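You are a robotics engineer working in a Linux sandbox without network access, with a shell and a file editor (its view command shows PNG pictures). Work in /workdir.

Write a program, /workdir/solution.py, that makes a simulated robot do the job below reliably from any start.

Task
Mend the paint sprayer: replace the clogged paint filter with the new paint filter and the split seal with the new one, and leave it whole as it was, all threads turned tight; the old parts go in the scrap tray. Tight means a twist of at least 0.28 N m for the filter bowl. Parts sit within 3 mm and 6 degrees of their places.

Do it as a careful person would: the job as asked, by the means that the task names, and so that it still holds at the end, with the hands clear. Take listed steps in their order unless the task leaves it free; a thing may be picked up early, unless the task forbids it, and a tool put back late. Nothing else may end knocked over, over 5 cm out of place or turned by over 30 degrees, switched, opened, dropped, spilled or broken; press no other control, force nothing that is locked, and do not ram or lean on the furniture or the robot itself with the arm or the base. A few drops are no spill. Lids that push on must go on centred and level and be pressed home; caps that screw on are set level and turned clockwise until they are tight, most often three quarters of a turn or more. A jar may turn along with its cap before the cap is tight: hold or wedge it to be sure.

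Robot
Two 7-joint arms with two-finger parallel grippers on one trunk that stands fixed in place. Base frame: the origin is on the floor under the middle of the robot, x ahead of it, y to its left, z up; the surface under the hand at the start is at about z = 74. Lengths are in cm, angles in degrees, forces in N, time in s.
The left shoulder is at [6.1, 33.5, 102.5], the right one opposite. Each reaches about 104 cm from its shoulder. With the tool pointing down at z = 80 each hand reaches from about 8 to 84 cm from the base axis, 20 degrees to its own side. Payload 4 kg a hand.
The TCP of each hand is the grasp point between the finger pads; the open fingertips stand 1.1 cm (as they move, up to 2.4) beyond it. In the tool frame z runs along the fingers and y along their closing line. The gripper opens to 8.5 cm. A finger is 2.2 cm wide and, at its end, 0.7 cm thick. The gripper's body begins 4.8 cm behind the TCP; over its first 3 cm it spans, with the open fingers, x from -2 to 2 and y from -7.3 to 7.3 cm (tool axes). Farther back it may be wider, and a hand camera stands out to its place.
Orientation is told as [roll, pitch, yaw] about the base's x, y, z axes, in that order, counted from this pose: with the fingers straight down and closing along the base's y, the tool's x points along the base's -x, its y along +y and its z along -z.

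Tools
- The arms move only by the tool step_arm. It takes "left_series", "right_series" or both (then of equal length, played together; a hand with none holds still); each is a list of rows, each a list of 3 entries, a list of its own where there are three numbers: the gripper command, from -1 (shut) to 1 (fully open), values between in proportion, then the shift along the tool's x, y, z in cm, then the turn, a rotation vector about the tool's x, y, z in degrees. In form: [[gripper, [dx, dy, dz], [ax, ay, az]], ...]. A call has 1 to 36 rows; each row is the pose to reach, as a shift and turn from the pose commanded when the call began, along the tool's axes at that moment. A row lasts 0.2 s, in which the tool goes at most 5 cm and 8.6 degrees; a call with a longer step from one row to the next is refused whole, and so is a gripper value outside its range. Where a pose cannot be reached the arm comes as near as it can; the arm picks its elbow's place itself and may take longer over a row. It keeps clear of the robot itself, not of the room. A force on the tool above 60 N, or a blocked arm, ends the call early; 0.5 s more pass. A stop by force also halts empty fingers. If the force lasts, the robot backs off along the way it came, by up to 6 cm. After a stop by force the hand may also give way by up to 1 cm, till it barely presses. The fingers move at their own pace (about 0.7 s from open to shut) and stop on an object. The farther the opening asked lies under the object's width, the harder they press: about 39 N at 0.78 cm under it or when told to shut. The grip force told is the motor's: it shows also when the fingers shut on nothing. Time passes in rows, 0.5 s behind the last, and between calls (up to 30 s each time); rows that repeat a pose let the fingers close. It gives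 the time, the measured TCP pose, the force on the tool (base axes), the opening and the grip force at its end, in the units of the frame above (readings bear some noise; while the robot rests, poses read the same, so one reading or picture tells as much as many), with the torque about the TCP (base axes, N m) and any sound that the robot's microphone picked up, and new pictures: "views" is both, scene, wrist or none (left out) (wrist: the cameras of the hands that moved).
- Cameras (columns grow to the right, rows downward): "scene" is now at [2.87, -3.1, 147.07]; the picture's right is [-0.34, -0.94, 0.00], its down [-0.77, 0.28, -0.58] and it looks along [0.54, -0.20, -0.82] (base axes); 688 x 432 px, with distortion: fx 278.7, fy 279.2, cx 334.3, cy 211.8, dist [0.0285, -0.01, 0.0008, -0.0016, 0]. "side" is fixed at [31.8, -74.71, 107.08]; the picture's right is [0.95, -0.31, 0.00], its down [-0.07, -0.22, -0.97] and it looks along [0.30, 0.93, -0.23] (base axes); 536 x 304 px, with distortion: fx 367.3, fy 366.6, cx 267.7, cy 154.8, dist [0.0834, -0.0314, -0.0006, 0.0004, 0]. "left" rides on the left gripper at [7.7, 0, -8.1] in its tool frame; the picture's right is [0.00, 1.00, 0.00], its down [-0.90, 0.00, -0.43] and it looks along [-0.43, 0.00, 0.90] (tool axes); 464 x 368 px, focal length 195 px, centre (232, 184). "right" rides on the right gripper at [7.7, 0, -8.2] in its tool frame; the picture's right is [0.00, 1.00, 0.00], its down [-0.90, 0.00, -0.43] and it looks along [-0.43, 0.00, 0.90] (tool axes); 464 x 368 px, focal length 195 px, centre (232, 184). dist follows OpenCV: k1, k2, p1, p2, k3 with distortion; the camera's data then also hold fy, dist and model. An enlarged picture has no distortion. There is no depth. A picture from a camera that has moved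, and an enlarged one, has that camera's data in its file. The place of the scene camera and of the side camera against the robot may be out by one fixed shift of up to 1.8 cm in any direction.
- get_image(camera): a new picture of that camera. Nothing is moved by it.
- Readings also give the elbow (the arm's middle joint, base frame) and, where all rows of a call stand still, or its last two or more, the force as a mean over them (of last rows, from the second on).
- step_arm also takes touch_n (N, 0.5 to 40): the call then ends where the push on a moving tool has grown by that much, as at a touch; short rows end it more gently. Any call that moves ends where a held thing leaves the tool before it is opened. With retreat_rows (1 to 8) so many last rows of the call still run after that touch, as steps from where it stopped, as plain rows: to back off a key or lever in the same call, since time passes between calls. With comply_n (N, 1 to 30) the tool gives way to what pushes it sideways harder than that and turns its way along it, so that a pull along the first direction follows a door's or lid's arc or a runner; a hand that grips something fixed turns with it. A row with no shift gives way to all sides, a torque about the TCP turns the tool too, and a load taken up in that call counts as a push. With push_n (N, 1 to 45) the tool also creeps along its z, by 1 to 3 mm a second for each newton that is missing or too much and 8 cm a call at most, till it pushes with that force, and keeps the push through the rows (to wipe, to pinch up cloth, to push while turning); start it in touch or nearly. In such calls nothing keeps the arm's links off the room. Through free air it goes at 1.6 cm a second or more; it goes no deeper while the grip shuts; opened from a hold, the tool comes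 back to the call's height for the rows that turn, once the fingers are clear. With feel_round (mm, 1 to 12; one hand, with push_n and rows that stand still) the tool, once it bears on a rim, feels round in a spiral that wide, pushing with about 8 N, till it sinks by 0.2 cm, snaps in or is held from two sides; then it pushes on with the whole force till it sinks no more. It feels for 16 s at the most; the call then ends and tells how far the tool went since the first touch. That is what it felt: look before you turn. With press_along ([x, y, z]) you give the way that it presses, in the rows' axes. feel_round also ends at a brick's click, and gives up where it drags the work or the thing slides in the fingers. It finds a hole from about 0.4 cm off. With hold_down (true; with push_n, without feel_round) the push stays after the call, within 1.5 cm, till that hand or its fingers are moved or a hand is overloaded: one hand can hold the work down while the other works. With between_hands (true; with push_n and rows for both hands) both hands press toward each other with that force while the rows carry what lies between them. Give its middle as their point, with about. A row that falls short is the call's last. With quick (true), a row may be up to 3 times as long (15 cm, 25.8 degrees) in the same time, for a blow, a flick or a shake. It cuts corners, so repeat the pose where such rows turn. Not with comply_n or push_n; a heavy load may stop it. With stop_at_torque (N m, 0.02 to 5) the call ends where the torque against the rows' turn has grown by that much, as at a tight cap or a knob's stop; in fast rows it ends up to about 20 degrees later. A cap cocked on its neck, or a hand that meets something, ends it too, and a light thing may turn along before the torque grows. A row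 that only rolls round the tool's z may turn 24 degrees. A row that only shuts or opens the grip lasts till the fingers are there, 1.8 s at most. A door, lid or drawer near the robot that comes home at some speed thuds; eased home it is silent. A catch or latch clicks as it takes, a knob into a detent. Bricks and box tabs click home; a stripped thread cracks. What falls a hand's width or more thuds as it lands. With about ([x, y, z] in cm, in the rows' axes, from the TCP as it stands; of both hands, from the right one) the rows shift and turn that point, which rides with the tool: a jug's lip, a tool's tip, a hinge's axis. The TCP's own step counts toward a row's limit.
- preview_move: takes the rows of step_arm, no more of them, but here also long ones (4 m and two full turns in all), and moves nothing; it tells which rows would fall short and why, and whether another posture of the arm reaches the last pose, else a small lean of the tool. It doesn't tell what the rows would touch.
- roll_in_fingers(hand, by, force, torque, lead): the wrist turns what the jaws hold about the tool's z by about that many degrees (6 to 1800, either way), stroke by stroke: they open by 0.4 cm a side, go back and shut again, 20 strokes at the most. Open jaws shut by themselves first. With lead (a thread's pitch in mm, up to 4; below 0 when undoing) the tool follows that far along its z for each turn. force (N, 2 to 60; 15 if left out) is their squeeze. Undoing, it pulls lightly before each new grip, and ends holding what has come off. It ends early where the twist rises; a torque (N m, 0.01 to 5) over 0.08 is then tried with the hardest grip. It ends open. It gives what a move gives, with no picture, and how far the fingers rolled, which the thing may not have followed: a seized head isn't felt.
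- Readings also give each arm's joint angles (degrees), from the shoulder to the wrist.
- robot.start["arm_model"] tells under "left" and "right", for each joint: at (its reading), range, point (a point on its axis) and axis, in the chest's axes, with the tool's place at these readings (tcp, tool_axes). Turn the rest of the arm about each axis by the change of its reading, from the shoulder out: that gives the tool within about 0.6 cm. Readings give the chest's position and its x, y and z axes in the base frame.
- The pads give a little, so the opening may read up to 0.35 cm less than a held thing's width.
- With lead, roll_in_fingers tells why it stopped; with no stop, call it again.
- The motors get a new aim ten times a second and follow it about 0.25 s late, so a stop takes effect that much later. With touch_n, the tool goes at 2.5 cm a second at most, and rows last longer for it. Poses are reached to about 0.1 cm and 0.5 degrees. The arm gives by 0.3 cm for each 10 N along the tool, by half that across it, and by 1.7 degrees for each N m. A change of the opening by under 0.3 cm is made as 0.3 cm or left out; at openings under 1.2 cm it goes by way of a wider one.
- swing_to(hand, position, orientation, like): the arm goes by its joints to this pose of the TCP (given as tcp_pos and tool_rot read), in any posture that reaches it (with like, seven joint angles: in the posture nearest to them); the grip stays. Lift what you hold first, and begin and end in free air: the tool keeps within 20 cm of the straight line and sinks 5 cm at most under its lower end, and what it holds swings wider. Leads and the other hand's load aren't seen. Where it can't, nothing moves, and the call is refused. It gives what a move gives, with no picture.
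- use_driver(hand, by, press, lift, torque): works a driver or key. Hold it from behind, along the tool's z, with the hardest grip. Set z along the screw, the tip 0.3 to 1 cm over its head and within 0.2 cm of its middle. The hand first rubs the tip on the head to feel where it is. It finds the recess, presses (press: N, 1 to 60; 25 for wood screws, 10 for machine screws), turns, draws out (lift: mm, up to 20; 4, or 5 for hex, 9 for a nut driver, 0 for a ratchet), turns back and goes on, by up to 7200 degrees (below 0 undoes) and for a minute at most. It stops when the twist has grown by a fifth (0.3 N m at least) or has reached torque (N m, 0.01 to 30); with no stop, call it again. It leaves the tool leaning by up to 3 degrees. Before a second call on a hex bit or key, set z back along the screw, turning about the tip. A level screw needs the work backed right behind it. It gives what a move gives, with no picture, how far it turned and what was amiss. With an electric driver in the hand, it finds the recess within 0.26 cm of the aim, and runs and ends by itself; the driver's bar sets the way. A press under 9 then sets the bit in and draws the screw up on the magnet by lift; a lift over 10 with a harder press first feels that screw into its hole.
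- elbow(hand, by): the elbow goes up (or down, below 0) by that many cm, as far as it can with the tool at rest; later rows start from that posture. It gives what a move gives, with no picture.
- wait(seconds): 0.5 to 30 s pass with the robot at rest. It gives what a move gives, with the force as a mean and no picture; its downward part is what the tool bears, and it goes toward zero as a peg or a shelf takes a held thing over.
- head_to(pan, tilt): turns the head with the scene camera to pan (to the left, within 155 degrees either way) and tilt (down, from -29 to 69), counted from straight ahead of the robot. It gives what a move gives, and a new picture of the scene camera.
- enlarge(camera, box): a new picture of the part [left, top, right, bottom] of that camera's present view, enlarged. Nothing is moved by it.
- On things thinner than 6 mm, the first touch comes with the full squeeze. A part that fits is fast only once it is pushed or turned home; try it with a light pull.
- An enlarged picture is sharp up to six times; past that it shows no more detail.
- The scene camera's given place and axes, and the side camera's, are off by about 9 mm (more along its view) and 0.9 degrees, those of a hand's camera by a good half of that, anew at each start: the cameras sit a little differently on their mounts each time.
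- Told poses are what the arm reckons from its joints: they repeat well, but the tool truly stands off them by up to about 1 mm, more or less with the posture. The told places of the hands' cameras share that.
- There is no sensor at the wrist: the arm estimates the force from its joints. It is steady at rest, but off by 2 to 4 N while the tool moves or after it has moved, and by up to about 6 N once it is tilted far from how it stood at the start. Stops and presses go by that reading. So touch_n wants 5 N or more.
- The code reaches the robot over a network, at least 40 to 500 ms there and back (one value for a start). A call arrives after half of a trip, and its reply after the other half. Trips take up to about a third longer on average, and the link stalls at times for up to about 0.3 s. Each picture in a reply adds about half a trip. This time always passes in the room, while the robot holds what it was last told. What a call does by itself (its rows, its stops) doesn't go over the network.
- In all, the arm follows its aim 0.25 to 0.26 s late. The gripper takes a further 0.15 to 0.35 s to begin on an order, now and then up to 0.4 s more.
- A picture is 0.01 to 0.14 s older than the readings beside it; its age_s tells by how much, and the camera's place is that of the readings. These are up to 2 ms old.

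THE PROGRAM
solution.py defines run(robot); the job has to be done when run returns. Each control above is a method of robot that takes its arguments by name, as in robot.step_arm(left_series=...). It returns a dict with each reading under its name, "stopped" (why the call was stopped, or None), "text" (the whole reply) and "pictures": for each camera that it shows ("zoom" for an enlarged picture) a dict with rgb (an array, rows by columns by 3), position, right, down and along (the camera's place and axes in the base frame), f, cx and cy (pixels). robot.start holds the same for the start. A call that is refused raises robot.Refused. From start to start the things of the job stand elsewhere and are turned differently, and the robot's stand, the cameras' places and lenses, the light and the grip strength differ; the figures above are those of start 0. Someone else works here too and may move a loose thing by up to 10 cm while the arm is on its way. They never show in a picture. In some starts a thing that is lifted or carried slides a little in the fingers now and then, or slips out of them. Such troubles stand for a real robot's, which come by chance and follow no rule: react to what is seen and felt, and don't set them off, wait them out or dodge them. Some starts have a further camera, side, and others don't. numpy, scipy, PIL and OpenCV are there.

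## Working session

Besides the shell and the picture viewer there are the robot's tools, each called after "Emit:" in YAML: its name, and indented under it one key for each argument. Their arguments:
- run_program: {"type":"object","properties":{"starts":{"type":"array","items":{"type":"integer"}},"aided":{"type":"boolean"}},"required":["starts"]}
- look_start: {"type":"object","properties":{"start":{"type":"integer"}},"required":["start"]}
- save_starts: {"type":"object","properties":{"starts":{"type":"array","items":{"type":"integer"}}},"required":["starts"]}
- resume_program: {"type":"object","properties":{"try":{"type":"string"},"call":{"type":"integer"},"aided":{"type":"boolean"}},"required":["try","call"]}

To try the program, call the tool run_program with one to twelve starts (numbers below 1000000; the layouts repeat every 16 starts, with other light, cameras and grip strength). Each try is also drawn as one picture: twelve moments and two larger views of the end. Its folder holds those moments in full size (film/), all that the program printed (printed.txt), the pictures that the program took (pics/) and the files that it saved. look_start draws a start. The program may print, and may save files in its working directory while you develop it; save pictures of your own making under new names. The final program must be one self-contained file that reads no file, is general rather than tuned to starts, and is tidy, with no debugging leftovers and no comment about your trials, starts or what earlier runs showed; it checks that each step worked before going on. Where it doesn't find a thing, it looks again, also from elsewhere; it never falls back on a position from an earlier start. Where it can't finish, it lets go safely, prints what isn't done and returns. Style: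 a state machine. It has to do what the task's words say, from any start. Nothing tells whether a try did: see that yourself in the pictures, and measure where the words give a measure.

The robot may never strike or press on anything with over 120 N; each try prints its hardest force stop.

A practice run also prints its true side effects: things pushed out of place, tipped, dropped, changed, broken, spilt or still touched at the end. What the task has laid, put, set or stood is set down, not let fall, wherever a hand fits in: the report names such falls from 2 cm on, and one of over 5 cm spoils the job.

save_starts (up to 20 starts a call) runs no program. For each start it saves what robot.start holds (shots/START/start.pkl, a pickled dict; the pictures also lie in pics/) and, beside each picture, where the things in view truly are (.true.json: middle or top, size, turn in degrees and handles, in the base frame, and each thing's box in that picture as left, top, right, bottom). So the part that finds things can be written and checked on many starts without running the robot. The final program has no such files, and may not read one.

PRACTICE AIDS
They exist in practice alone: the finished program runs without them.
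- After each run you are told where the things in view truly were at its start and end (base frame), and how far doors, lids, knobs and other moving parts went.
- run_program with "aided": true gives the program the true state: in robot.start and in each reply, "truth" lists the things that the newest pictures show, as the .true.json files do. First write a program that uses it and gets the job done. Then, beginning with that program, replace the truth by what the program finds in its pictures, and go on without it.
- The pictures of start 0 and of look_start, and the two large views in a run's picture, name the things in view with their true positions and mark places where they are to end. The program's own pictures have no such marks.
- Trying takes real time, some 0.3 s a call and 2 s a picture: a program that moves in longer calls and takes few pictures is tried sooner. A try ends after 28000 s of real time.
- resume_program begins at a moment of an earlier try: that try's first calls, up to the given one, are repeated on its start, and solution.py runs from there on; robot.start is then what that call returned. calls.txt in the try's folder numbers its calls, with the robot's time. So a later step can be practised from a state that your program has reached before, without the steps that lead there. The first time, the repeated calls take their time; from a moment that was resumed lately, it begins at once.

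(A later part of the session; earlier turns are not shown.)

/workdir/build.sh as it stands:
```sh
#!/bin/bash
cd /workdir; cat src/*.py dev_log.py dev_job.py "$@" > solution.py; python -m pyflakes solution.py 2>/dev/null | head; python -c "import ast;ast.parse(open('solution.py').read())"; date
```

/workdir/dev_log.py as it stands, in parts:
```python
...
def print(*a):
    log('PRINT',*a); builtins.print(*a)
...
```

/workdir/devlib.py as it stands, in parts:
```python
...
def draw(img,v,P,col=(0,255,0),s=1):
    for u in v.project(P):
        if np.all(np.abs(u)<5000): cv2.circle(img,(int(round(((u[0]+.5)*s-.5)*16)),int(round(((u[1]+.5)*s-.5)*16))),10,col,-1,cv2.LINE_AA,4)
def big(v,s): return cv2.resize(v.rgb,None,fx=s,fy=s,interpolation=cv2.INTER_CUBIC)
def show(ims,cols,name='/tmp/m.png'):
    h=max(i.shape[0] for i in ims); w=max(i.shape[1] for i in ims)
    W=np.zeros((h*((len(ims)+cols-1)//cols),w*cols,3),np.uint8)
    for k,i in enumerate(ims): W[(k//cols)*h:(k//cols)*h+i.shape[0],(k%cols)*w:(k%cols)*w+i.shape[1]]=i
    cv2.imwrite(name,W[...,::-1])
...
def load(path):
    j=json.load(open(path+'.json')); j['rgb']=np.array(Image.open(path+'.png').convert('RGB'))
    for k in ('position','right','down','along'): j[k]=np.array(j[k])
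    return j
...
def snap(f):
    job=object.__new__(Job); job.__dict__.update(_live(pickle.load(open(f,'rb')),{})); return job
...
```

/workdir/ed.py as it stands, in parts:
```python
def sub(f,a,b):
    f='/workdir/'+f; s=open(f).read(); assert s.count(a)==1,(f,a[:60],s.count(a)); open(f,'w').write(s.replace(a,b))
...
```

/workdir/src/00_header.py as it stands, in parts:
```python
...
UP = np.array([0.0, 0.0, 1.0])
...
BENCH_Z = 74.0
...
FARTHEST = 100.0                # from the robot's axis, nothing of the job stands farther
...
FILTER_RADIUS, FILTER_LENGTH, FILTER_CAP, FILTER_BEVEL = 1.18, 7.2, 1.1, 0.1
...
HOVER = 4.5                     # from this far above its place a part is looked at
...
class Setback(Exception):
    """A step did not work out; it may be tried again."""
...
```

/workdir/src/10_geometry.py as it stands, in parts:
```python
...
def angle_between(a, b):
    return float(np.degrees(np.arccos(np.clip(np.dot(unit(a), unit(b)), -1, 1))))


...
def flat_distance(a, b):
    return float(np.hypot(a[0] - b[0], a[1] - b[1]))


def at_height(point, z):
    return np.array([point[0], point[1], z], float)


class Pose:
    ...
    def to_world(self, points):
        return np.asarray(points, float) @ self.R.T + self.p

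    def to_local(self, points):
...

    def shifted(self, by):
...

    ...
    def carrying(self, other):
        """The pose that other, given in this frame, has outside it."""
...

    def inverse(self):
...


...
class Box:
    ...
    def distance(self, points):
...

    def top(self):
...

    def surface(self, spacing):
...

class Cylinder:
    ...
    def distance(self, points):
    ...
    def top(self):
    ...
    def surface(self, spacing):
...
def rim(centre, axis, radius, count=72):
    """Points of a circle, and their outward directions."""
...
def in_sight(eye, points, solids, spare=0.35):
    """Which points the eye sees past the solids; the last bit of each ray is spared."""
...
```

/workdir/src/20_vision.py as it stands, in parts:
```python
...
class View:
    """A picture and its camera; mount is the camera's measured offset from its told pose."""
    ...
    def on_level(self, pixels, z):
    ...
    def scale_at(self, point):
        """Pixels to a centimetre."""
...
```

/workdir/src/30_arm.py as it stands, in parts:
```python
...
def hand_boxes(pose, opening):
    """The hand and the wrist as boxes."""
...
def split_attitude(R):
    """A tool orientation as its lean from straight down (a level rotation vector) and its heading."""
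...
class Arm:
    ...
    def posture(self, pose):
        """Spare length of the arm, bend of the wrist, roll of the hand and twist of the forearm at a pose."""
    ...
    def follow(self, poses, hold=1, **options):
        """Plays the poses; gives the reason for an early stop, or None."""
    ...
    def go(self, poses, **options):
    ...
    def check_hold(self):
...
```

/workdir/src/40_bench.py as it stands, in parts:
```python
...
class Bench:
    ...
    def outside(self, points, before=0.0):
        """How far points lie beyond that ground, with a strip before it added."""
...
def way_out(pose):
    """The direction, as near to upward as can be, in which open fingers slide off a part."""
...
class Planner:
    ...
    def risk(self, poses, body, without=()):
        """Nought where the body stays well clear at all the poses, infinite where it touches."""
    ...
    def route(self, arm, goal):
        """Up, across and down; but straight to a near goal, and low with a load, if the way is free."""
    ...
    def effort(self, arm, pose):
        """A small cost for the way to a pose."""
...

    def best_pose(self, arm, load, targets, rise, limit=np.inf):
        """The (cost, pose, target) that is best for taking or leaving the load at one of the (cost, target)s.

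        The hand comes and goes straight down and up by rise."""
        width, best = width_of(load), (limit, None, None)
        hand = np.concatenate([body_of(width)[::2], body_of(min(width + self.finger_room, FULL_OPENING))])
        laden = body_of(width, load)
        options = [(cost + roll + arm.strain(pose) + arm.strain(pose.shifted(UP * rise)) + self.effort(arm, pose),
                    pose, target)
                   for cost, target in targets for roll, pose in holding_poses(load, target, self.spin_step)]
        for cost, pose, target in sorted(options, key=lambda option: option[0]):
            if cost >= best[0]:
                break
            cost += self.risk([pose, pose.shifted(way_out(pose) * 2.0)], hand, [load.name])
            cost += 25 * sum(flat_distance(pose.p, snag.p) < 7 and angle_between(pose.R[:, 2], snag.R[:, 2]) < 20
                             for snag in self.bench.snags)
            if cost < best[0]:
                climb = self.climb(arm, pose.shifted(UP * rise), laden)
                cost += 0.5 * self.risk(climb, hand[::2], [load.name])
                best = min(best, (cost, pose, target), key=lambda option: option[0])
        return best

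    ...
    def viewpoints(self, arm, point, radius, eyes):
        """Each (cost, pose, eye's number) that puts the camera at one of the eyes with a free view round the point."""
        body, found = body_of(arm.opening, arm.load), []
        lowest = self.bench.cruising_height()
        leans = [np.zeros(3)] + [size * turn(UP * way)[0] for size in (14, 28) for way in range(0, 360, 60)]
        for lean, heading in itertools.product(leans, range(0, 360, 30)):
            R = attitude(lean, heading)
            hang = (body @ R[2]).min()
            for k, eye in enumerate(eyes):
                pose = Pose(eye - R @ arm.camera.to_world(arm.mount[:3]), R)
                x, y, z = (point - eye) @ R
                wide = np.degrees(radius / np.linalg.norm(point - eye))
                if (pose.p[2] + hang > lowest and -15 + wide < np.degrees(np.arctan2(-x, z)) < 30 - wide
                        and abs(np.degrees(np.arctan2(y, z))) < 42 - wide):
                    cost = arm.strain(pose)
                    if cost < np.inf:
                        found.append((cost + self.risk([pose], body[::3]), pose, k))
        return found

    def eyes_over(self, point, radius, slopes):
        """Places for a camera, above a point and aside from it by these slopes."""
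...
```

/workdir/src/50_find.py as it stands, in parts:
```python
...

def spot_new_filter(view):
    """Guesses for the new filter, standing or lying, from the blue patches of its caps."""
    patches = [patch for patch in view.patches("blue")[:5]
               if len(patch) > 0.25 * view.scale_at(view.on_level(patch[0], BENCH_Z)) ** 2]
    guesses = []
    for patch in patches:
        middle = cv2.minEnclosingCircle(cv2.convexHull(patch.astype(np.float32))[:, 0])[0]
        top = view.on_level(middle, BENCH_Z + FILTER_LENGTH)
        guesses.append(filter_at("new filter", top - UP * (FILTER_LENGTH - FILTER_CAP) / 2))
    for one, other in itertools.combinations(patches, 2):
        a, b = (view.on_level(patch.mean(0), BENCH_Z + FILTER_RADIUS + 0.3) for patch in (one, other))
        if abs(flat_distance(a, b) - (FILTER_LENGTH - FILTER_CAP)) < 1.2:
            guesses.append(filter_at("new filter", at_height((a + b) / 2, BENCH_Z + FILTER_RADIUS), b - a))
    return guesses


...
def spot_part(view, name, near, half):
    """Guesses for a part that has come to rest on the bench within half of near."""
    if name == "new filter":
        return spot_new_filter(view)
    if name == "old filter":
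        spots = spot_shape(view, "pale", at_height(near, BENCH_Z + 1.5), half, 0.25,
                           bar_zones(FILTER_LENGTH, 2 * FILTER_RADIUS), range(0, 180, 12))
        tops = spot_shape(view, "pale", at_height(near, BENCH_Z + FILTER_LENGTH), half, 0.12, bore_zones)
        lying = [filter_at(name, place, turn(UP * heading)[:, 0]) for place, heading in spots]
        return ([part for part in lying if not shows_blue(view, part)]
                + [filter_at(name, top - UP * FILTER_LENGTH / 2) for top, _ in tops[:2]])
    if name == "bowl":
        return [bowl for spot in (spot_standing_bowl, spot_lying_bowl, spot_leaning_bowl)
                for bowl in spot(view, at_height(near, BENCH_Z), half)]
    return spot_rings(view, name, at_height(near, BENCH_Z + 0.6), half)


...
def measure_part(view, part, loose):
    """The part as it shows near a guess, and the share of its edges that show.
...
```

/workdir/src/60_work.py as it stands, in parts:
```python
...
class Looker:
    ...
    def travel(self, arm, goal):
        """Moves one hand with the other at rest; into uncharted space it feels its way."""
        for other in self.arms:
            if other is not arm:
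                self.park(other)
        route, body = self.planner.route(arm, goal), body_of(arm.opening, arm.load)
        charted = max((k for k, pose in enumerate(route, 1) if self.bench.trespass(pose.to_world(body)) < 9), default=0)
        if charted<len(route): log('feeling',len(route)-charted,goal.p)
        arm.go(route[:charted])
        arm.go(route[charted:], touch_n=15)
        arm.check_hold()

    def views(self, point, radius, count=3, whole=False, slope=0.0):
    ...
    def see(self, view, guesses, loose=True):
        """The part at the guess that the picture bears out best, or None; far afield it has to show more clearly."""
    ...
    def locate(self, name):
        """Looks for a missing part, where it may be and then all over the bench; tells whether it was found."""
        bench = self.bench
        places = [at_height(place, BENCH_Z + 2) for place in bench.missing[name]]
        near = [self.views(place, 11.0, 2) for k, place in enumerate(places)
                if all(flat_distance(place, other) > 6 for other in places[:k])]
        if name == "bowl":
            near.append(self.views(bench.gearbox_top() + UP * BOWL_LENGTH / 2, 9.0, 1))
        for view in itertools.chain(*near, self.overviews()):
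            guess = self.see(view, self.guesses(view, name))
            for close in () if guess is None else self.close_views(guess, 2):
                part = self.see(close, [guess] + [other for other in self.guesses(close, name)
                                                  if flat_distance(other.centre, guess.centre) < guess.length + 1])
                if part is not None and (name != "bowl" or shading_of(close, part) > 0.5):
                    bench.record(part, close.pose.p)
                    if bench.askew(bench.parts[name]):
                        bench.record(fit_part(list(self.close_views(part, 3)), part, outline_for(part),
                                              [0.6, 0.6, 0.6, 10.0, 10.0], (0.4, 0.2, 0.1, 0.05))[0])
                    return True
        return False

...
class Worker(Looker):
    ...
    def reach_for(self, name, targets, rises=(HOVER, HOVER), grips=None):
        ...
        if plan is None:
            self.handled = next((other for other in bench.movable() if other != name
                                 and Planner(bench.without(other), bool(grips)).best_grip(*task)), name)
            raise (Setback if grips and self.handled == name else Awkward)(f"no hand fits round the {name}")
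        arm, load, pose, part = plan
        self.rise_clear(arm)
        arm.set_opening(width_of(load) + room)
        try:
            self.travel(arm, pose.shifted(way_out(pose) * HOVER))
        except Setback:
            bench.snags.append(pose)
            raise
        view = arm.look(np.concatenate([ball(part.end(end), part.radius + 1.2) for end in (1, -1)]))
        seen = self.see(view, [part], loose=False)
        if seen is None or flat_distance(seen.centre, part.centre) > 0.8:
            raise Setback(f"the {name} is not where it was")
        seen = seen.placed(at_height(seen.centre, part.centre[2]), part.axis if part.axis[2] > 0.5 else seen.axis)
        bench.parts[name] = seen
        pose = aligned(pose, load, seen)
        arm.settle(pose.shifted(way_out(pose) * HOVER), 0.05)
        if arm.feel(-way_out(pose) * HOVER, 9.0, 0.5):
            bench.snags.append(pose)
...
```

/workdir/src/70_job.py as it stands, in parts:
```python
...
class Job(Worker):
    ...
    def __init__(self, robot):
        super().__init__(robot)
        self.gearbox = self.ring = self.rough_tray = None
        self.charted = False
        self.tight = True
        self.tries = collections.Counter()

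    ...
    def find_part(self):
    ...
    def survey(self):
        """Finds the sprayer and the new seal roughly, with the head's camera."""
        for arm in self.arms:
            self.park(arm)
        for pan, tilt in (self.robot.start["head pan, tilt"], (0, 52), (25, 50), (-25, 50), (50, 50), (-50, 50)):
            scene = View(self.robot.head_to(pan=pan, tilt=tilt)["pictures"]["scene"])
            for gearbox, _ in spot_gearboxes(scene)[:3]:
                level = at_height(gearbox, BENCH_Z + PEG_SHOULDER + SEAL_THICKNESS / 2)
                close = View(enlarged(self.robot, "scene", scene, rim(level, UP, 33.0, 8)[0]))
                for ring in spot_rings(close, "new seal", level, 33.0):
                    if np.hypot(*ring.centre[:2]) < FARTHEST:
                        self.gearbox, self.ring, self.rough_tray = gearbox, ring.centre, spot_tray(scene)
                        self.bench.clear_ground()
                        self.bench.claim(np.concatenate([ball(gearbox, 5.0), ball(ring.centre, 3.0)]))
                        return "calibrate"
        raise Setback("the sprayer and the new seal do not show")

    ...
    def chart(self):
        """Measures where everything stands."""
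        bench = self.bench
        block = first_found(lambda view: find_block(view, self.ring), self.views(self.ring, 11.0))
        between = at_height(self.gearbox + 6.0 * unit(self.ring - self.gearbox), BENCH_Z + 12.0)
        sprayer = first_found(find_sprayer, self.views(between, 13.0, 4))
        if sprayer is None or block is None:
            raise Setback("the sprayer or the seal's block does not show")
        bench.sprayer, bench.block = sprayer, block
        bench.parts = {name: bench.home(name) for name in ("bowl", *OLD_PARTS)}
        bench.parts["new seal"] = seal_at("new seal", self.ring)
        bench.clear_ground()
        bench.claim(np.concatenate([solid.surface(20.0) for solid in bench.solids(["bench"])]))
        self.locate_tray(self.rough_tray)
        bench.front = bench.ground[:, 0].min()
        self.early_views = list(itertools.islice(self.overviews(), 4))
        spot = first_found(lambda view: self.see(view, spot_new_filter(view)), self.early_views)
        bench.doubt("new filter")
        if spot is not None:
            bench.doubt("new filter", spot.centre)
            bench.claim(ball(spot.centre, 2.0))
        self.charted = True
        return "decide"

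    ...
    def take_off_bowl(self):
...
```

```bash
cd /workdir && cat > t61.py <<'E'
from devlib import *
j=snap('runs/075_start807/snap_48_find_part.pkl')
b=j.bench; self=j
for c in ([56.82,32.19],[56.78,32.2],[56.6,32.3],[56.9,32.1]):
  for rest in (0,1):
    j=snap('runs/075_start807/snap_48_find_part.pkl'); self=j
    if rest: j.arms[1].pose=j.arms[1].rest
    point=np.array([*c,76.]); radius=11; slope=0
    eyes = self.planner.eyes_over(point, radius, (0, 0.3, 0.55))
    marks = rim(point, UP, 0.4 * radius, 6)[0]
    solids = [solid for solid in self.bench.solids() if solid.top() > point[2] + 1 and solid.distance(point) > 0]
    costs = [4 * np.mean(~in_sight(eye, marks, solids, 1.5)) + 2 * abs(flat_distance(eye, point) / (eye - point)[2] - slope) for eye in eyes]
    options = [(cost, arm, pose, k) for arm in j.arms for cost, pose, k in self.planner.viewpoints(arm, point, radius, eyes)]
    S=sorted(options, key=lambda o: o[0] + costs[o[3]] + self.planner.effort(o[1], o[2]))
    print(c,rest,len(options),np.round(costs,1))
    for o in S[:3]+[o for o in S if o[1].side=='right'][:2]: print('  ',o[1].side,round(o[0] + costs[o[3]] + self.planner.effort(o[1], o[2]),2),o[2].p,split_attitude(o[2].R),np.round(o[1].posture(o[2])))
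print(j.arms[0].pose.p,j.arms[0].joints)
E
python t61.py; sed -n 44,56p runs/074_start807/calls.txt
```

```text
[56.82, 32.19] 0 160 [1.3 2.6 3.3 1.9 1.9 2.6 3.3 3.1 3.8 2.4 3.1 3.1 5.1]
   left 1.52 [50.16 34.64 99.21] (array([-14.,  -0.,   0.]), 150.0) [22. 69. 39.  6.]
   left 1.55 [55.61 39.18 99.21] (array([-7.  , 12.12,  0.  ]), 89.99999999999999) [11. 91. 94.  3.]
   left 1.55 [51.89 37.67 99.44] (array([  7.  , -12.12,   0.  ]), 150.0) [26. 54. 16. 20.]
   right 2.83 [47.93 21.68 96.69] (array([28.,  0.,  0.]), -120.00000000000001) [ 12.  52. -20.  12.]
   right 2.87 [52.25 19.18 96.72] (array([ 14.  , -24.25,   0.  ]), -120.00000000000001) [13. 47. 11. 29.]
[56.82, 32.19] 1 160 [1.3 2.6 3.3 1.9 1.9 2.6 3.3 3.1 3.8 2.4 3.1 3.1 5.1]
   left 1.55 [50.16 34.64 99.21] (array([-14.,  -0.,   0.]), 150.0) [22. 69. 39.  6.]
   left 1.59 [51.89 37.67 99.44] (array([  7.  , -12.12,   0.  ]), 150.0) [26. 54. 16. 20.]
   left 1.59 [55.61 39.18 99.21] (array([-7.  , 12.12,  0.  ]), 89.99999999999999) [11. 91. 94.  3.]
   right 2.83 [47.93 21.68 96.69] (array([28.,  0.,  0.]), -120.00000000000001) [ 12.  52. -20.  12.]
   right 2.87 [52.25 19.18 96.72] (array([ 14.  , -24.25,   0.  ]), -120.00000000000001) [13. 47. 11. 29.]
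[56.78, 32.2] 0 160 [1.3 2.6 3.3 1.9 1.9 2.6 3.3 3.1 3.8 2.4 3.1 3.1 5.1]
   left 1.52 [50.12 34.65 99.21] (array([-14.,  -0.,   0.]), 150.0) [22. 69. 39.  6.]
   left 1.55 [55.57 39.19 99.21] (array([-7.  , 12.12,  0.  ]), 89.99999999999999) [11. 91. 95.  3.]
   left 1.55 [51.85 37.68 99.44] (array([  7.  , -12.12,   0.  ]), 150.0) [26. 54. 16. 20.]
   right 2.83 [47.89 21.69 96.69] (array([28.,  0.,  0.]), -120.00000000000001) [ 12.  52. -20.  12.]
   right 2.87 [52.21 19.19 96.72] (array([ 14.  , -24.25,   0.  ]), -120.00000000000001) [13. 47. 11. 29.]
[56.78, 32.2] 1 160 [1.3 2.6 3.3 1.9 1.9 2.6 3.3 3.1 3.8 2.4 3.1 3.1 5.1]
   left 1.55 [50.12 34.65 99.21] (array([-14.,  -0.,   0.]), 150.0) [22. 69. 39.  6.]
   left 1.59 [51.85 37.68 99.44] (array([  7.  , -12.12,   0.  ]), 150.0) [26. 54. 16. 20.]
   left 1.59 [55.57 39.19 99.21] (array([-7.  , 12.12,  0.  ]), 89.99999999999999) [11. 91. 95.  3.]
   right 2.83 [47.89 21.69 96.69] (array([28.,  0.,  0.]), -120.00000000000001) [ 12.  52. -20.  12.]
   right 2.87 [52.21 19.19 96.72] (array([ 14.  , -24.25,   0.  ]), -120.00000000000001) [13. 47. 11. 29.]
[56.6, 32.3] 0 160 [1.3 2.6 2.6 1.9 2.6 2.6 3.3 3.1 3.8 3.1 3.1 3.1 5.1]
   left 1.52 [49.94 34.75 99.21] (array([-14.,  -0.,   0.]), 150.0) [22. 69. 39.  6.]
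   left 1.55 [55.39 39.29 99.21] (array([-7.  , 12.12,  0.  ]), 89.99999999999999) [11. 91. 95.  3.]
   left 1.55 [51.67 37.78 99.44] (array([  7.  , -12.12,   0.  ]), 150.0) [26. 54. 16. 20.]
   right 2.83 [47.71 21.79 96.69] (array([28.,  0.,  0.]), -120.00000000000001) [ 12.  52. -19.  12.]
   right 2.87 [52.03 19.29 96.72] (array([ 14.  , -24.25,   0.  ]), -120.00000000000001) [13. 47. 11. 29.]
[56.6, 32.3] 1 160 [1.3 2.6 2.6 1.9 2.6 2.6 3.3 3.1 3.8 3.1 3.1 3.1 5.1]
   left 1.55 [49.94 34.75 99.21] (array([-14.,  -0.,   0.]), 150.0) [22. 69. 39.  6.]
   left 1.58 [51.67 37.78 99.44] (array([  7.  , -12.12,   0.  ]), 150.0) [26. 54. 16. 20.]
   left 1.59 [55.39 39.29 99.21] (array([-7.  , 12.12,  0.  ]), 89.99999999999999) [11. 91. 95.  3.]
   right 2.83 [47.71 21.79 96.69] (array([28.,  0.,  0.]), -120.00000000000001) [ 12.  52. -19.  12.]
   right 2.87 [52.03 19.29 96.72] (array([ 14.  , -24.25,   0.  ]), -120.00000000000001) [13. 47. 11. 29.]
[56.9, 32.1] 0 159 [1.3 2.6 3.3 1.9 1.9 2.6 3.3 3.1 3.8 2.4 3.1 3.1 5.1]
   left 1.52 [50.24 34.55 99.21] (array([-14.,  -0.,   0.]), 150.0) [21. 69. 38.  6.]
   left 1.55 [55.69 39.09 99.21] (array([-7.  , 12.12,  0.  ]), 89.99999999999999) [11. 91. 94.  3.]
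   left 1.55 [51.97 37.58 99.44] (array([  7.  , -12.12,   0.  ]), 150.0) [26. 54. 16. 20.]
   right 2.83 [48.01 21.59 96.69] (array([28.,  0.,  0.]), -120.00000000000001) [ 12.  52. -20.  12.]
   right 2.87 [52.33 19.09 96.72] (array([ 14.  , -24.25,   0.  ]), -120.00000000000001) [13. 47. 11. 29.]
[56.9, 32.1] 1 159 [1.3 2.6 3.3 1.9 1.9 2.6 3.3 3.1 3.8 2.4 3.1 3.1 5.1]
   left 1.55 [50.24 34.55 99.21] (array([-14.,  -0.,   0.]), 150.0) [21. 69. 38.  6.]
   left 1.59 [51.97 37.58 99.44] (array([  7.  , -12.12,   0.  ]), 150.0) [26. 54. 16. 20.]
   left 1.59 [55.69 39.09 99.21] (array([-7.  , 12.12,  0.  ]), 89.99999999999999) [11. 91. 94.  3.]
   right 2.83 [48.01 21.59 96.69] (array([28.,  0.,  0.]), -120.00000000000001) [ 12.  52. -20.  12.]
   right 2.87 [52.33 19.09 96.72] (array([ 14.  , -24.25,   0.  ]), -120.00000000000001) [13. 47. 11. 29.]
[ 43.19 -45.95 111.19] [9.2, 11.5, 36.1, 83.3, -6.6, 87.0, 122.1]
44 89.7 s get_image
45 92.8 s step_arm
46 93.0 s get_image
47 96.3 s step_arm
48 96.5 s get_image
49 101.7 s step_arm
50 104.8 s step_arm
51 105.9 s step_arm
52 109.2 s step_arm
53 110.3 s step_arm
54 113.6 s step_arm
55 114.7 s step_arm
56 118.0 s step_arm
```

```bash
cd /workdir && cat > t62.py <<'E'
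from devlib import *
j=snap('runs/075_start807/snap_48_find_part.pkl')
b=j.bench
ims=[]
rng=np.random.default_rng(0)
for f in sorted(glob.glob('runs/074_start807/pics/0[5-9]*_left.png')):
  if '050' in f: continue
  for k in range(3):
    v=View(load(f[:-4]),j.arms[1].mount+(k>0)*rng.normal(0,.05,6)); v.tool=v.told.carrying(j.arms[1].camera.inverse()); v.blockers=hand_boxes(v.tool,8.5)
    im=big(v,1.5)
    for g in spot_new_filter(v):
        p,s=measure_part(v,g,True); print(f[-12:],k,g.centre,'->',p.centre,p.axis,round(s,2),'outside',round(float(b.outside(p.centre)),1))
        draw(im,v,p.surface(0.7),s=1.5)
  ims.append(im)
show(ims,2)
E
python t62.py; grep -n "def patches" -A22 src/20_vision.py
```

```text
053_left.png 0 [56.71 32.33 78.15] -> [56.54 32.3  78.3 ] [-0. -0.  1.] 0.51 outside -4.5
053_left.png 0 [-63.72 -29.87  78.15] -> [-63.72 -29.87  78.15] [0. 0. 1.] 0.0 outside 94.5
053_left.png 1 [56.62 32.37 78.15] -> [56.45 32.33 78.31] [-0. -0.  1.] 0.51 outside -4.4
053_left.png 1 [-64.15 -29.93  78.15] -> [-64.15 -29.93  78.15] [0. 0. 1.] 0.0 outside 94.9
053_left.png 2 [56.78 32.46 78.15] -> [56.61 32.43 78.31] [-0. -0.  1.] 0.51 outside -4.5
053_left.png 2 [-63.74 -29.78  78.15] -> [-63.74 -29.78  78.15] [0. 0. 1.] 0.0 outside 94.5
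055_left.png 0 [56.79 32.4  78.15] -> [56.82 32.19 78.6 ] [-0.06  0.05  1.  ] 0.87 outside -4.8
055_left.png 0 [-65.56 -29.27  78.15] -> [-65.56 -29.27  78.1 ] [-0.15 -0.06  0.99] 0.66 outside 96.4
055_left.png 0 [56.43 29.91 78.15] -> [56.03 30.67 78.57] [0. 0. 1.] 0.48 outside -4.5
055_left.png 1 [56.77 32.4  78.15] -> [56.8  32.19 78.6 ] [-0.06  0.05  1.  ] 0.87 outside -4.8
055_left.png 1 [-65.82 -29.31  78.15] -> [-65.8  -29.35  78.09] [-0.16 -0.05  0.99] 0.6 outside 96.6
055_left.png 1 [56.41 29.91 78.15] -> [56.01 30.67 78.58] [0. 0. 1.] 0.49 outside -4.4
055_left.png 2 [56.83 32.42 78.15] -> [56.86 32.2  78.6 ] [-0.06  0.05  1.  ] 0.87 outside -4.8
055_left.png 2 [-65.47 -29.21  78.15] -> [-65.47 -29.21  78.12] [-0.12 -0.04  0.99] 0.8 outside 96.4
055_left.png 2 [56.48 29.92 78.15] -> [56.08 30.69 78.57] [0. 0. 1.] 0.48 outside -4.5
058_left.png 0 [56.71 32.54 78.15] -> [56.34 32.14 78.21] [0.08 0.14 0.99] 0.63 outside -4.3
058_left.png 0 [122.59  -0.26  78.15] -> [122.79  -0.55  78.54] [ 0.05 -0.01  1.  ] 0.46 outside 46.9
058_left.png 1 [56.6  32.6  78.15] -> [56.22 32.21 78.21] [0.08 0.14 0.99] 0.64 outside -4.2
058_left.png 1 [122.23  -0.23  78.15] -> [122.44  -0.5   78.55] [ 0.05 -0.01  1.  ] 0.47 outside 46.5
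058_left.png 2 [56.62 32.66 78.15] -> [56.32 32.4  78.23] [0.06 0.09 0.99] 0.63 outside -4.3
058_left.png 2 [122.42  -0.16  78.15] -> [122.63  -0.44  78.54] [ 0.04 -0.01  1.  ] 0.46 outside 46.7
060_left.png 0 [56.57 31.93 78.15] -> [56.66 31.37 78.26] [0.   0.18 0.98] 1.0 outside -4.9
060_left.png 1 [56.57 31.94 78.15] -> [56.66 31.38 78.26] [0.   0.18 0.98] 1.0 outside -4.9
060_left.png 2 [56.4  31.92 78.15] -> [56.48 31.36 78.25] [0.   0.18 0.98] 1.0 outside -4.7
54:    def patches(self, hue, cooling=0.0):
55-        """The patches of a hue; cooling takes that much of a warm cast out of the picture first."""
56-        low, high, saturation, brightness = HUES[hue]
57-        rgb = cv2.GaussianBlur(self.rgb * np.float32([1 - cooling, 1, 1 + cooling]), (0, 0), 1.0)
58-        h, s, v = cv2.split(cv2.cvtColor(rgb, cv2.COLOR_RGB2HSV))
59-        return blobs(((h - low) % 360 <= high - low) & (s >= saturation) & (v >= brightness))
60-
61-    def slopes(self, blur):
62-        """How the blurred colour changes to the right and downward."""
63-        if blur not in self.layers:
64-            smooth = cv2.GaussianBlur(self.layer("colour"), (0, 0), blur)
65-            self.layers[blur] = [cv2.Sobel(smooth, cv2.CV_32F, dx, 1 - dx) * (blur + 1) / 8 for dx in (1, 0)]
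66-        return self.layers[blur]
67-
68-    def layer(self, name):
69-        """How much each pixel has of a hue or a shade, or its logarithmic colour."""
70-        if name not in self.layers:
71-            rgb = cv2.GaussianBlur(self.rgb.astype(np.float32), (0, 0), 0.8)
72-            r, g, b = cv2.split(rgb)
73-            total = r + g + b + 30
74-            self.layers[name] = {
75-                "orange": lambda: (r - b) / total,
76-                "red": lambda: (r - np.maximum(g, b)) / total,
```

View /tmp/m.png

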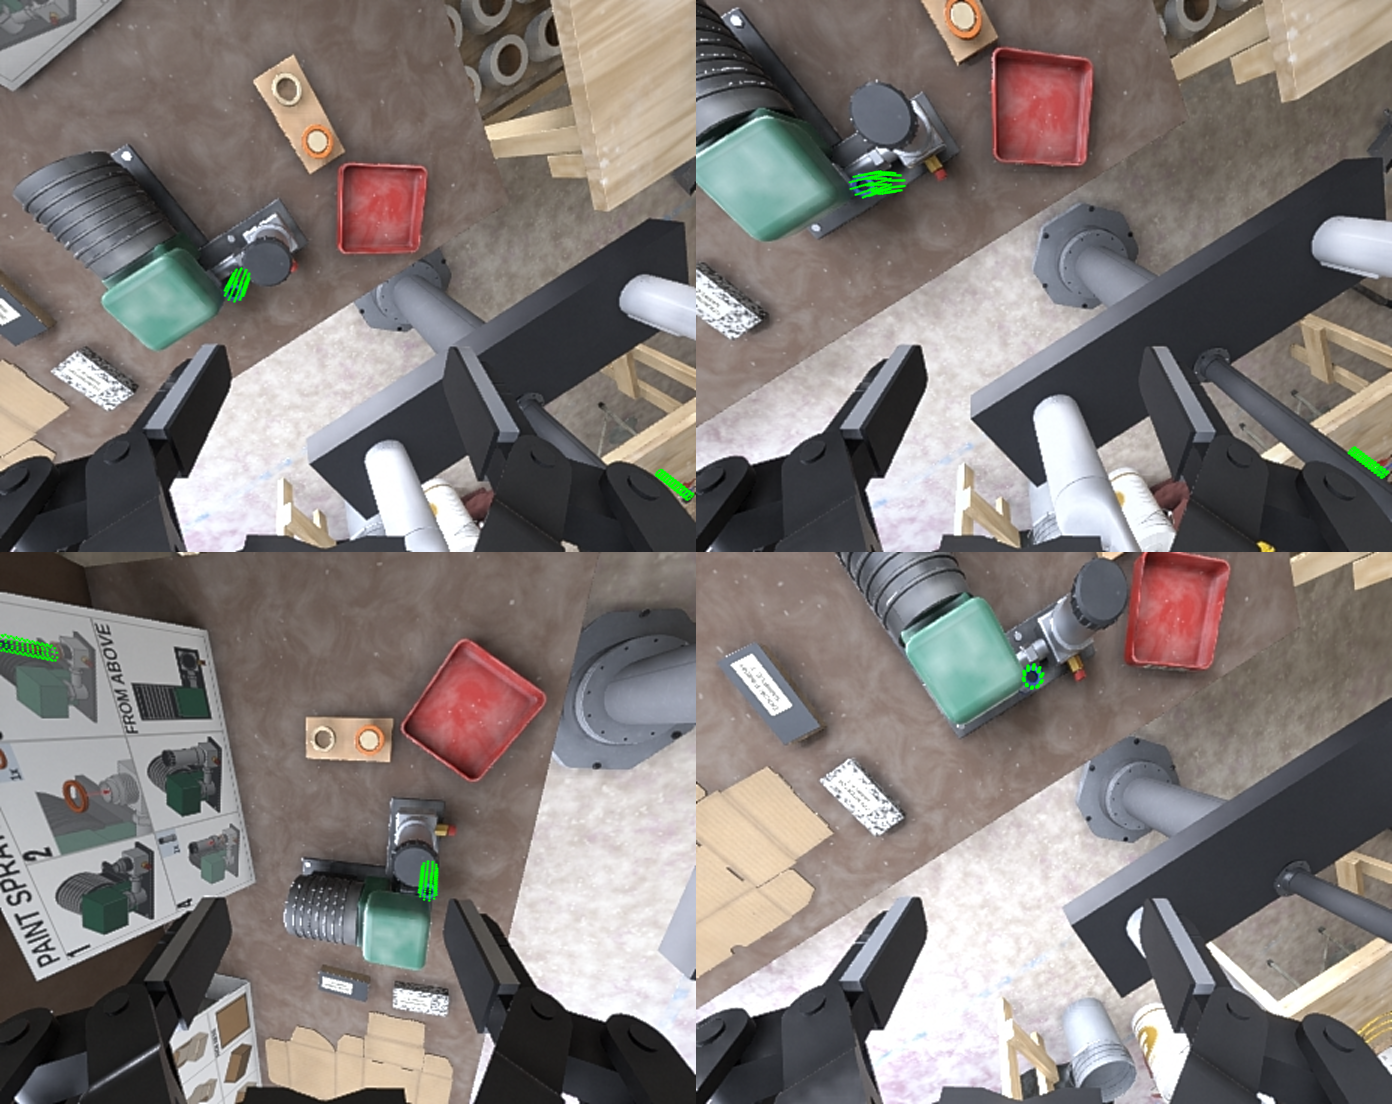

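```bash
cd /workdir && cat ed.py && cat > t63.py <<'E'
from devlib import *
seen={}
for d in sorted(glob.glob('runs/06[8]_start*')+glob.glob('runs/07[1235]_start*')):
    s=int(d.split('start')[1])
    fs=sorted(glob.glob(d+'/snap*take_off_bowl.pkl'),key=lambda f:int(f.split('snap_')[1].split('_')[0]))
    if not fs or s%16 in seen: continue
    j=snap(fs[0]); b=j.bench; p=b.parts['new filter']
    seen[s%16]=1
    aims=[b.sprayer.to_world([x,y,2.]) for x,y in ((6, -6), (-8, -4), (14, -14), (-4, 16))]
    print(s%16,'local',b.sprayer.to_local(p.centre),'x-front',round(p.centre[0]-b.front,1),'front',round(b.front,1),[round(flat_distance(a,p.centre)) for a in aims])
E
python t63.py | sort -n
```

```text
def sub(f,a,b):
    f='/workdir/'+f; s=open(f).read(); assert s.count(a)==1,(f,a[:60],s.count(a)); open(f,'w').write(s.replace(a,b))
def between(f,a,b,new):
    """replace from the start of a up to (not including) b"""
    f='/workdir/'+f; s=open(f).read(); assert s.count(a)==1,(f,a,s.count(a)); i=s.index(a); j=len(s) if b is None else s.index(b,i+len(a)); open(f,'w').write(s[:i]+new+s[j:])
0 local [ 1.71 -7.34  3.6 ] x-front 16.9 front 43.7 [4, 10, 14, 24]
1 local [ 6.73 -3.47  3.6 ] x-front 21.2 front 44.4 [3, 15, 13, 22]
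2 local [ 16.76 -20.99   3.6 ] x-front 22.7 front 53.0 [18, 30, 8, 42]
3 local [16.66 -0.65  3.6 ] x-front 23.5 front 52.2 [12, 25, 14, 27]
4 local [13.03 -3.86  1.18] x-front 27.5 front 44.6 [7, 21, 10, 26]
5 local [-7.53  1.55  3.6 ] x-front 5.8 front 45.7 [15, 6, 27, 15]
6 local [ 21.21 -18.05   3.6 ] x-front 35.3 front 45.1 [19, 32, 8, 42]
7 local [-2.42  7.39  4.4 ] x-front 11.9 front 44.7 [16, 13, 27, 9]
8 local [ 17.04 -15.16   4.8 ] x-front 30.5 front 45.5 [14, 27, 3, 38]
9 local [ 18.97 -15.65   3.6 ] x-front 34.3 front 43.7 [16, 29, 5, 39]
10 local [16.4  -2.93  3.6 ] x-front 30.8 front 44.7 [11, 24, 11, 28]
11 local [11.93 -7.47  3.6 ] x-front 25.3 front 45.6 [6, 20, 7, 28]
12 local [7.07 4.09 3.6 ] x-front 21.8 front 44.5 [10, 17, 19, 16]
13 local [  7.67 -21.19   3.6 ] x-front 22.1 front 49.7 [15, 23, 10, 39]
14 local [  8.72 -20.1    3.6 ] x-front 21.5 front 46.2 [14, 23, 8, 38]
15 local [ 14.1  -21.09   3.6 ] x-front 26.0 front 47.0 [17, 28, 7, 41]
```

```bash
cd /workdir && cat > /tmp/e.py <<'E'
import sys; sys.path.insert(0,'/workdir')
from ed import *
sub('src/50_find.py','''def spot_new_filter(view):
    """Guesses for the new filter, standing or lying, from the blue patches of its caps."""
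    patches = [patch for patch in view.patches("blue")[:5]
               if len(patch) > 0.25 * view.scale_at(view.on_level(patch[0], BENCH_Z)) ** 2]
    guesses = []
''','''def spot_new_filter(view, near, half):
    """Guesses for the new filter round near, standing or lying, from the blue patches of its caps."""
    patches = [patch for patch in view.patches("blue")
               if len(patch) > 0.25 * view.scale_at(view.on_level(patch[0], BENCH_Z)) ** 2
               and flat_distance(view.on_level(patch[0], BENCH_Z + FILTER_LENGTH / 2), near) < 1.5 * half][:5]
    guesses = []
''')
sub('src/50_find.py','''        return spot_new_filter(view)
''','''        return spot_new_filter(view, near, half)
''')
sub('src/70_job.py','''self.see(view, spot_new_filter(view)), self.early_views)''','''self.see(view, spot_new_filter(view, view.aim, view.span)), self.early_views)''')
sub('src/60_work.py','''        arm.go(route[:charted])
        arm.go(route[charted:], touch_n=15)
        arm.check_hold()
''','''        stop = arm.follow(route[:charted]) or arm.follow(route[charted:], touch_n=15)
        arm.check_hold()
        if stop:
            self.bench.snags.append(goal)
            raise Setback(f"the {arm.side} hand was stopped on its way: {stop}")
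''')
sub('src/60_work.py','''        try:
            self.travel(arm, pose.shifted(way_out(pose) * HOVER))
        except Setback:
            bench.snags.append(pose)
            raise
''','''        self.travel(arm, pose.shifted(way_out(pose) * HOVER))
''')
sub('src/60_work.py','''        """Looks for a missing part, where it may be and then all over the bench; tells whether it was found."""
        bench = self.bench
        places = [at_height(place, BENCH_Z + 2) for place in bench.missing[name]]
''','''        """Looks for a missing part, where it may be and then all over the bench; tells whether it was found.

        A search that is broken off begins one place further on the next time."""
        bench = self.bench
        places = [at_height(place, BENCH_Z + 2) for place in bench.missing[name]]
        del bench.missing[name][:1]
''')
sub('src/40_bench.py','''            cost += 25 * sum(flat_distance(pose.p, snag.p) < 7 and angle_between(pose.R[:, 2], snag.R[:, 2]) < 20
                             for snag in self.bench.snags)
''','''            cost += self.snag_cost(pose)
''')
sub('src/40_bench.py','''    def best_pose(self, arm, load, targets, rise, limit=np.inf):
''','''    def snag_cost(self, pose):
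        """A cost for each time that a hand has failed to reach a pose like this one."""
        return 25 * sum(flat_distance(pose.p, snag.p) < 7 and angle_between(pose.R[:, 2], snag.R[:, 2]) < 20
                        for snag in self.bench.snags)

    def best_pose(self, arm, load, targets, rise, limit=np.inf):
''')
sub('src/40_bench.py','''                        found.append((cost + self.risk([pose], body[::3]), pose, k))''','''                        found.append((cost + self.risk([pose], body[::3]) + self.snag_cost(pose), pose, k))''')
E
python /tmp/e.py && cat > t64.py <<'E'
from devlib import *
import devlib
# old vs. new guesses on all early views of logged runs
n=bad=0
for d in sorted(glob.glob('runs/07[1235]_start*')):
    fs=sorted(glob.glob(d+'/snap*find_part.pkl'),key=lambda f:int(f.split('snap_')[1].split('_')[0]))
    if not fs: continue
    j=snap(fs[0]); t=None
    fs2=sorted(glob.glob(d+'/snap*take_off_bowl.pkl'),key=lambda f:int(f.split('snap_')[1].split('_')[0]))
    t=snap(fs2[0]).bench.parts['new filter'].centre
    res=[]
    for v in j.early_views:
        G=spot_new_filter(v,v.aim,v.span); F=[measure_part(v,g,True) for g in G]
        if F:
            p,s=max(F,key=lambda f:f[1]); res.append((round(flat_distance(p.centre,t),1),round(s,2),len(F)))
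        else: res.append(None)
    firstok=next((r for r in res if r and r[1]>.55),None)
    print(d[5:],res,'' if firstok and firstok[0]<2 else '<<<<<')
E
python t64.py
```

```text
071_start700 [(0.2, np.float64(0.73), 1), (0.4, np.float64(0.54), 1), (0.2, np.float64(0.82), 1), (0.2, np.float64(0.81), 1)] 
071_start701 [(0.3, np.float64(1.0), 1), (0.3, np.float64(0.91), 1), (0.3, np.float64(1.0), 1), None] 
071_start702 [(0.2, np.float64(0.91), 1), None, (0.2, np.float64(0.92), 1), None] 
071_start703 [(0.3, np.float64(0.95), 1), None, (0.3, np.float64(0.93), 2), None] 
071_start704 [(0.0, np.float64(1.0), 1), (0.2, np.float64(0.93), 1), (0.2, np.float64(1.0), 1), (0.2, np.float64(0.28), 1)] 
071_start705 [(0.1, np.float64(1.0), 1), (0.1, np.float64(0.9), 1), (0.2, np.float64(0.8), 1), (0.3, np.float64(0.9), 1)] 
071_start706 [(0.3, np.float64(0.9), 1), None, (0.2, np.float64(0.96), 1), None] 
071_start707 [(0.2, np.float64(0.63), 1), None, (0.1, np.float64(0.85), 1), (0.2, np.float64(0.94), 1)] 
071_start708 [(0.2, np.float64(1.0), 3), (0.3, np.float64(0.96), 3), (0.1, np.float64(1.0), 3), None] 
071_start709 [(0.1, np.float64(0.83), 1), (0.1, np.float64(0.9), 1), (0.2, np.float64(0.91), 1), (0.2, np.float64(0.86), 1)] 
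071_start710 [None, None, (0.2, np.float64(0.95), 1), None] 
071_start711 [(0.1, np.float64(0.51), 1), (0.1, np.float64(0.75), 1), (0.4, np.float64(0.61), 1), (1.0, np.float64(1.0), 1)] 
072_start712 [(0.2, np.float64(0.79), 1), (0.5, np.float64(0.85), 1), (0.2, np.float64(0.77), 1), None] 
072_start713 [(0.2, np.float64(0.88), 1), None, (0.2, np.float64(0.84), 1), None] 
072_start714 [(0.2, np.float64(0.79), 1), (0.3, np.float64(0.84), 1), (0.3, np.float64(0.86), 1), (0.3, np.float64(0.93), 3)] 
072_start715 [(0.2, np.float64(1.0), 1), None, (0.2, np.float64(0.95), 1), None] 
072_start716 [(0.2, np.float64(0.84), 1), (0.1, np.float64(0.51), 1), (0.2, np.float64(0.86), 1), (0.1, np.float64(0.83), 1)] 
072_start717 [(0.2, np.float64(0.89), 1), (0.3, np.float64(0.92), 1), (0.3, np.float64(0.94), 1), None] 
072_start718 [(0.3, np.float64(0.92), 1), None, (0.3, np.float64(0.91), 1), None] 
072_start719 [(0.1, np.float64(0.91), 1), (0.1, np.float64(0.9), 1), (0.1, np.float64(0.9), 1), None] 
072_start720 [(0.1, np.float64(1.0), 1), (0.1, np.float64(0.89), 1), (0.3, np.float64(1.0), 1), (0.2, np.float64(0.27), 1)] 
072_start721 [(0.0, np.float64(1.0), 1), (0.1, np.float64(0.84), 1), (0.1, np.float64(1.0), 1), (0.3, np.float64(0.95), 2)] 
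072_start722 [(0.5, np.float64(0.91), 1), None, (0.3, np.float64(0.83), 1), None] 
072_start723 [(0.1, np.float64(0.64), 1), None, (0.1, np.float64(0.75), 1), (0.2, np.float64(0.91), 3)] 
073_start724 [(0.1, np.float64(1.0), 3), (0.2, np.float64(1.0), 3), (0.1, np.float64(0.94), 3), (0.1, np.float64(0.99), 3)] 
073_start725 [(0.2, np.float64(0.64), 1), (0.2, np.float64(1.0), 1), (0.1, np.float64(0.69), 1), (0.2, np.float64(0.9), 1)] 
073_start726 [None, None, (0.1, np.float64(0.91), 1), None] 
073_start727 [(0.1, np.float64(0.52), 1), (0.1, np.float64(0.8), 1), (0.2, np.float64(0.62), 1), (0.3, np.float64(0.73), 1)] 
073_start728 [(0.2, np.float64(0.87), 1), None, (0.2, np.float64(0.83), 1), None] 
073_start729 [(0.4, np.float64(0.84), 1), (0.2, np.float64(0.73), 1), (0.3, np.float64(0.62), 1), None] 
073_start730 [(0.2, np.float64(0.89), 1), None, (0.1, np.float64(0.8), 1), (0.3, np.float64(0.95), 1)] 
073_start731 [(0.1, np.float64(0.88), 1), None, (0.3, np.float64(0.89), 1), None] 
073_start732 [(0.3, np.float64(0.85), 1), (0.2, np.float64(0.34), 1), (0.3, np.float64(0.96), 1), (0.2, np.float64(0.9), 2)] 
073_start733 [(0.2, np.float64(1.0), 1), (0.2, np.float64(0.92), 1), (0.3, np.float64(0.95), 1), None] 
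073_start734 [(0.4, np.float64(0.86), 1), None, (0.4, np.float64(0.92), 1), None] 
073_start735 [(0.3, np.float64(0.92), 1), (4.1, np.float64(0.4), 2), (0.3, np.float64(0.88), 1), None] 
075_start807 [(0.1, np.float64(0.5), 1), (0.2, np.float64(0.82), 2), (0.3, np.float64(0.59), 1), (1.0, np.float64(1.0), 1)] 
```

```bash
cd /workdir && cat > /tmp/e.py <<'E'
import sys; sys.path.insert(0,'/workdir')
from ed import *
sub('src/70_job.py','''        """Finds the sprayer and the new seal roughly, with the head's camera."""
''','''        """Finds the sprayer and the new seal roughly, with the head's camera; a lead is followed twice at most."""
''')
sub('src/70_job.py','''                    if np.hypot(*ring.centre[:2]) < FARTHEST:
''','''                    lead = np.array([gearbox, ring.centre])
                    followed = sum(np.abs(lead - other).max() < 4.0 for other in self.leads)
                    if np.hypot(*ring.centre[:2]) < FARTHEST and followed < 2:
                        self.leads.append(lead)
''')
sub('src/70_job.py','''        self.charted = False
''','''        self.leads = []
        self.charted = False
''')
E
python /tmp/e.py && python final.py && ./build.sh && cat rep.py
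```

```text
2316 lines
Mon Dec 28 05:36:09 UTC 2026
import sys,glob,re
for d in sorted(glob.glob(f'/workdir/runs/{sys.argv[1]}_start*'),key=lambda d:int(d.split('start')[-1])):
    print('==',d.split('/')[-1]); last=None
    for l in open(d+'/log.txt'):
        if re.search(sys.argv[2] if len(sys.argv)>2 else r'DROPPED|PRINT|Traceback|Error|STATE bring_out',l) and 'dev drop' not in l or 'LOCATED' in l and ('False' in l or last and last in l):
            print('  ',l.rstrip()[:190]); m=re.search(r'DROPPED ([a-z ]+) \d',l); last=m[1] if m else None if 'LOCATED' in l else last
```

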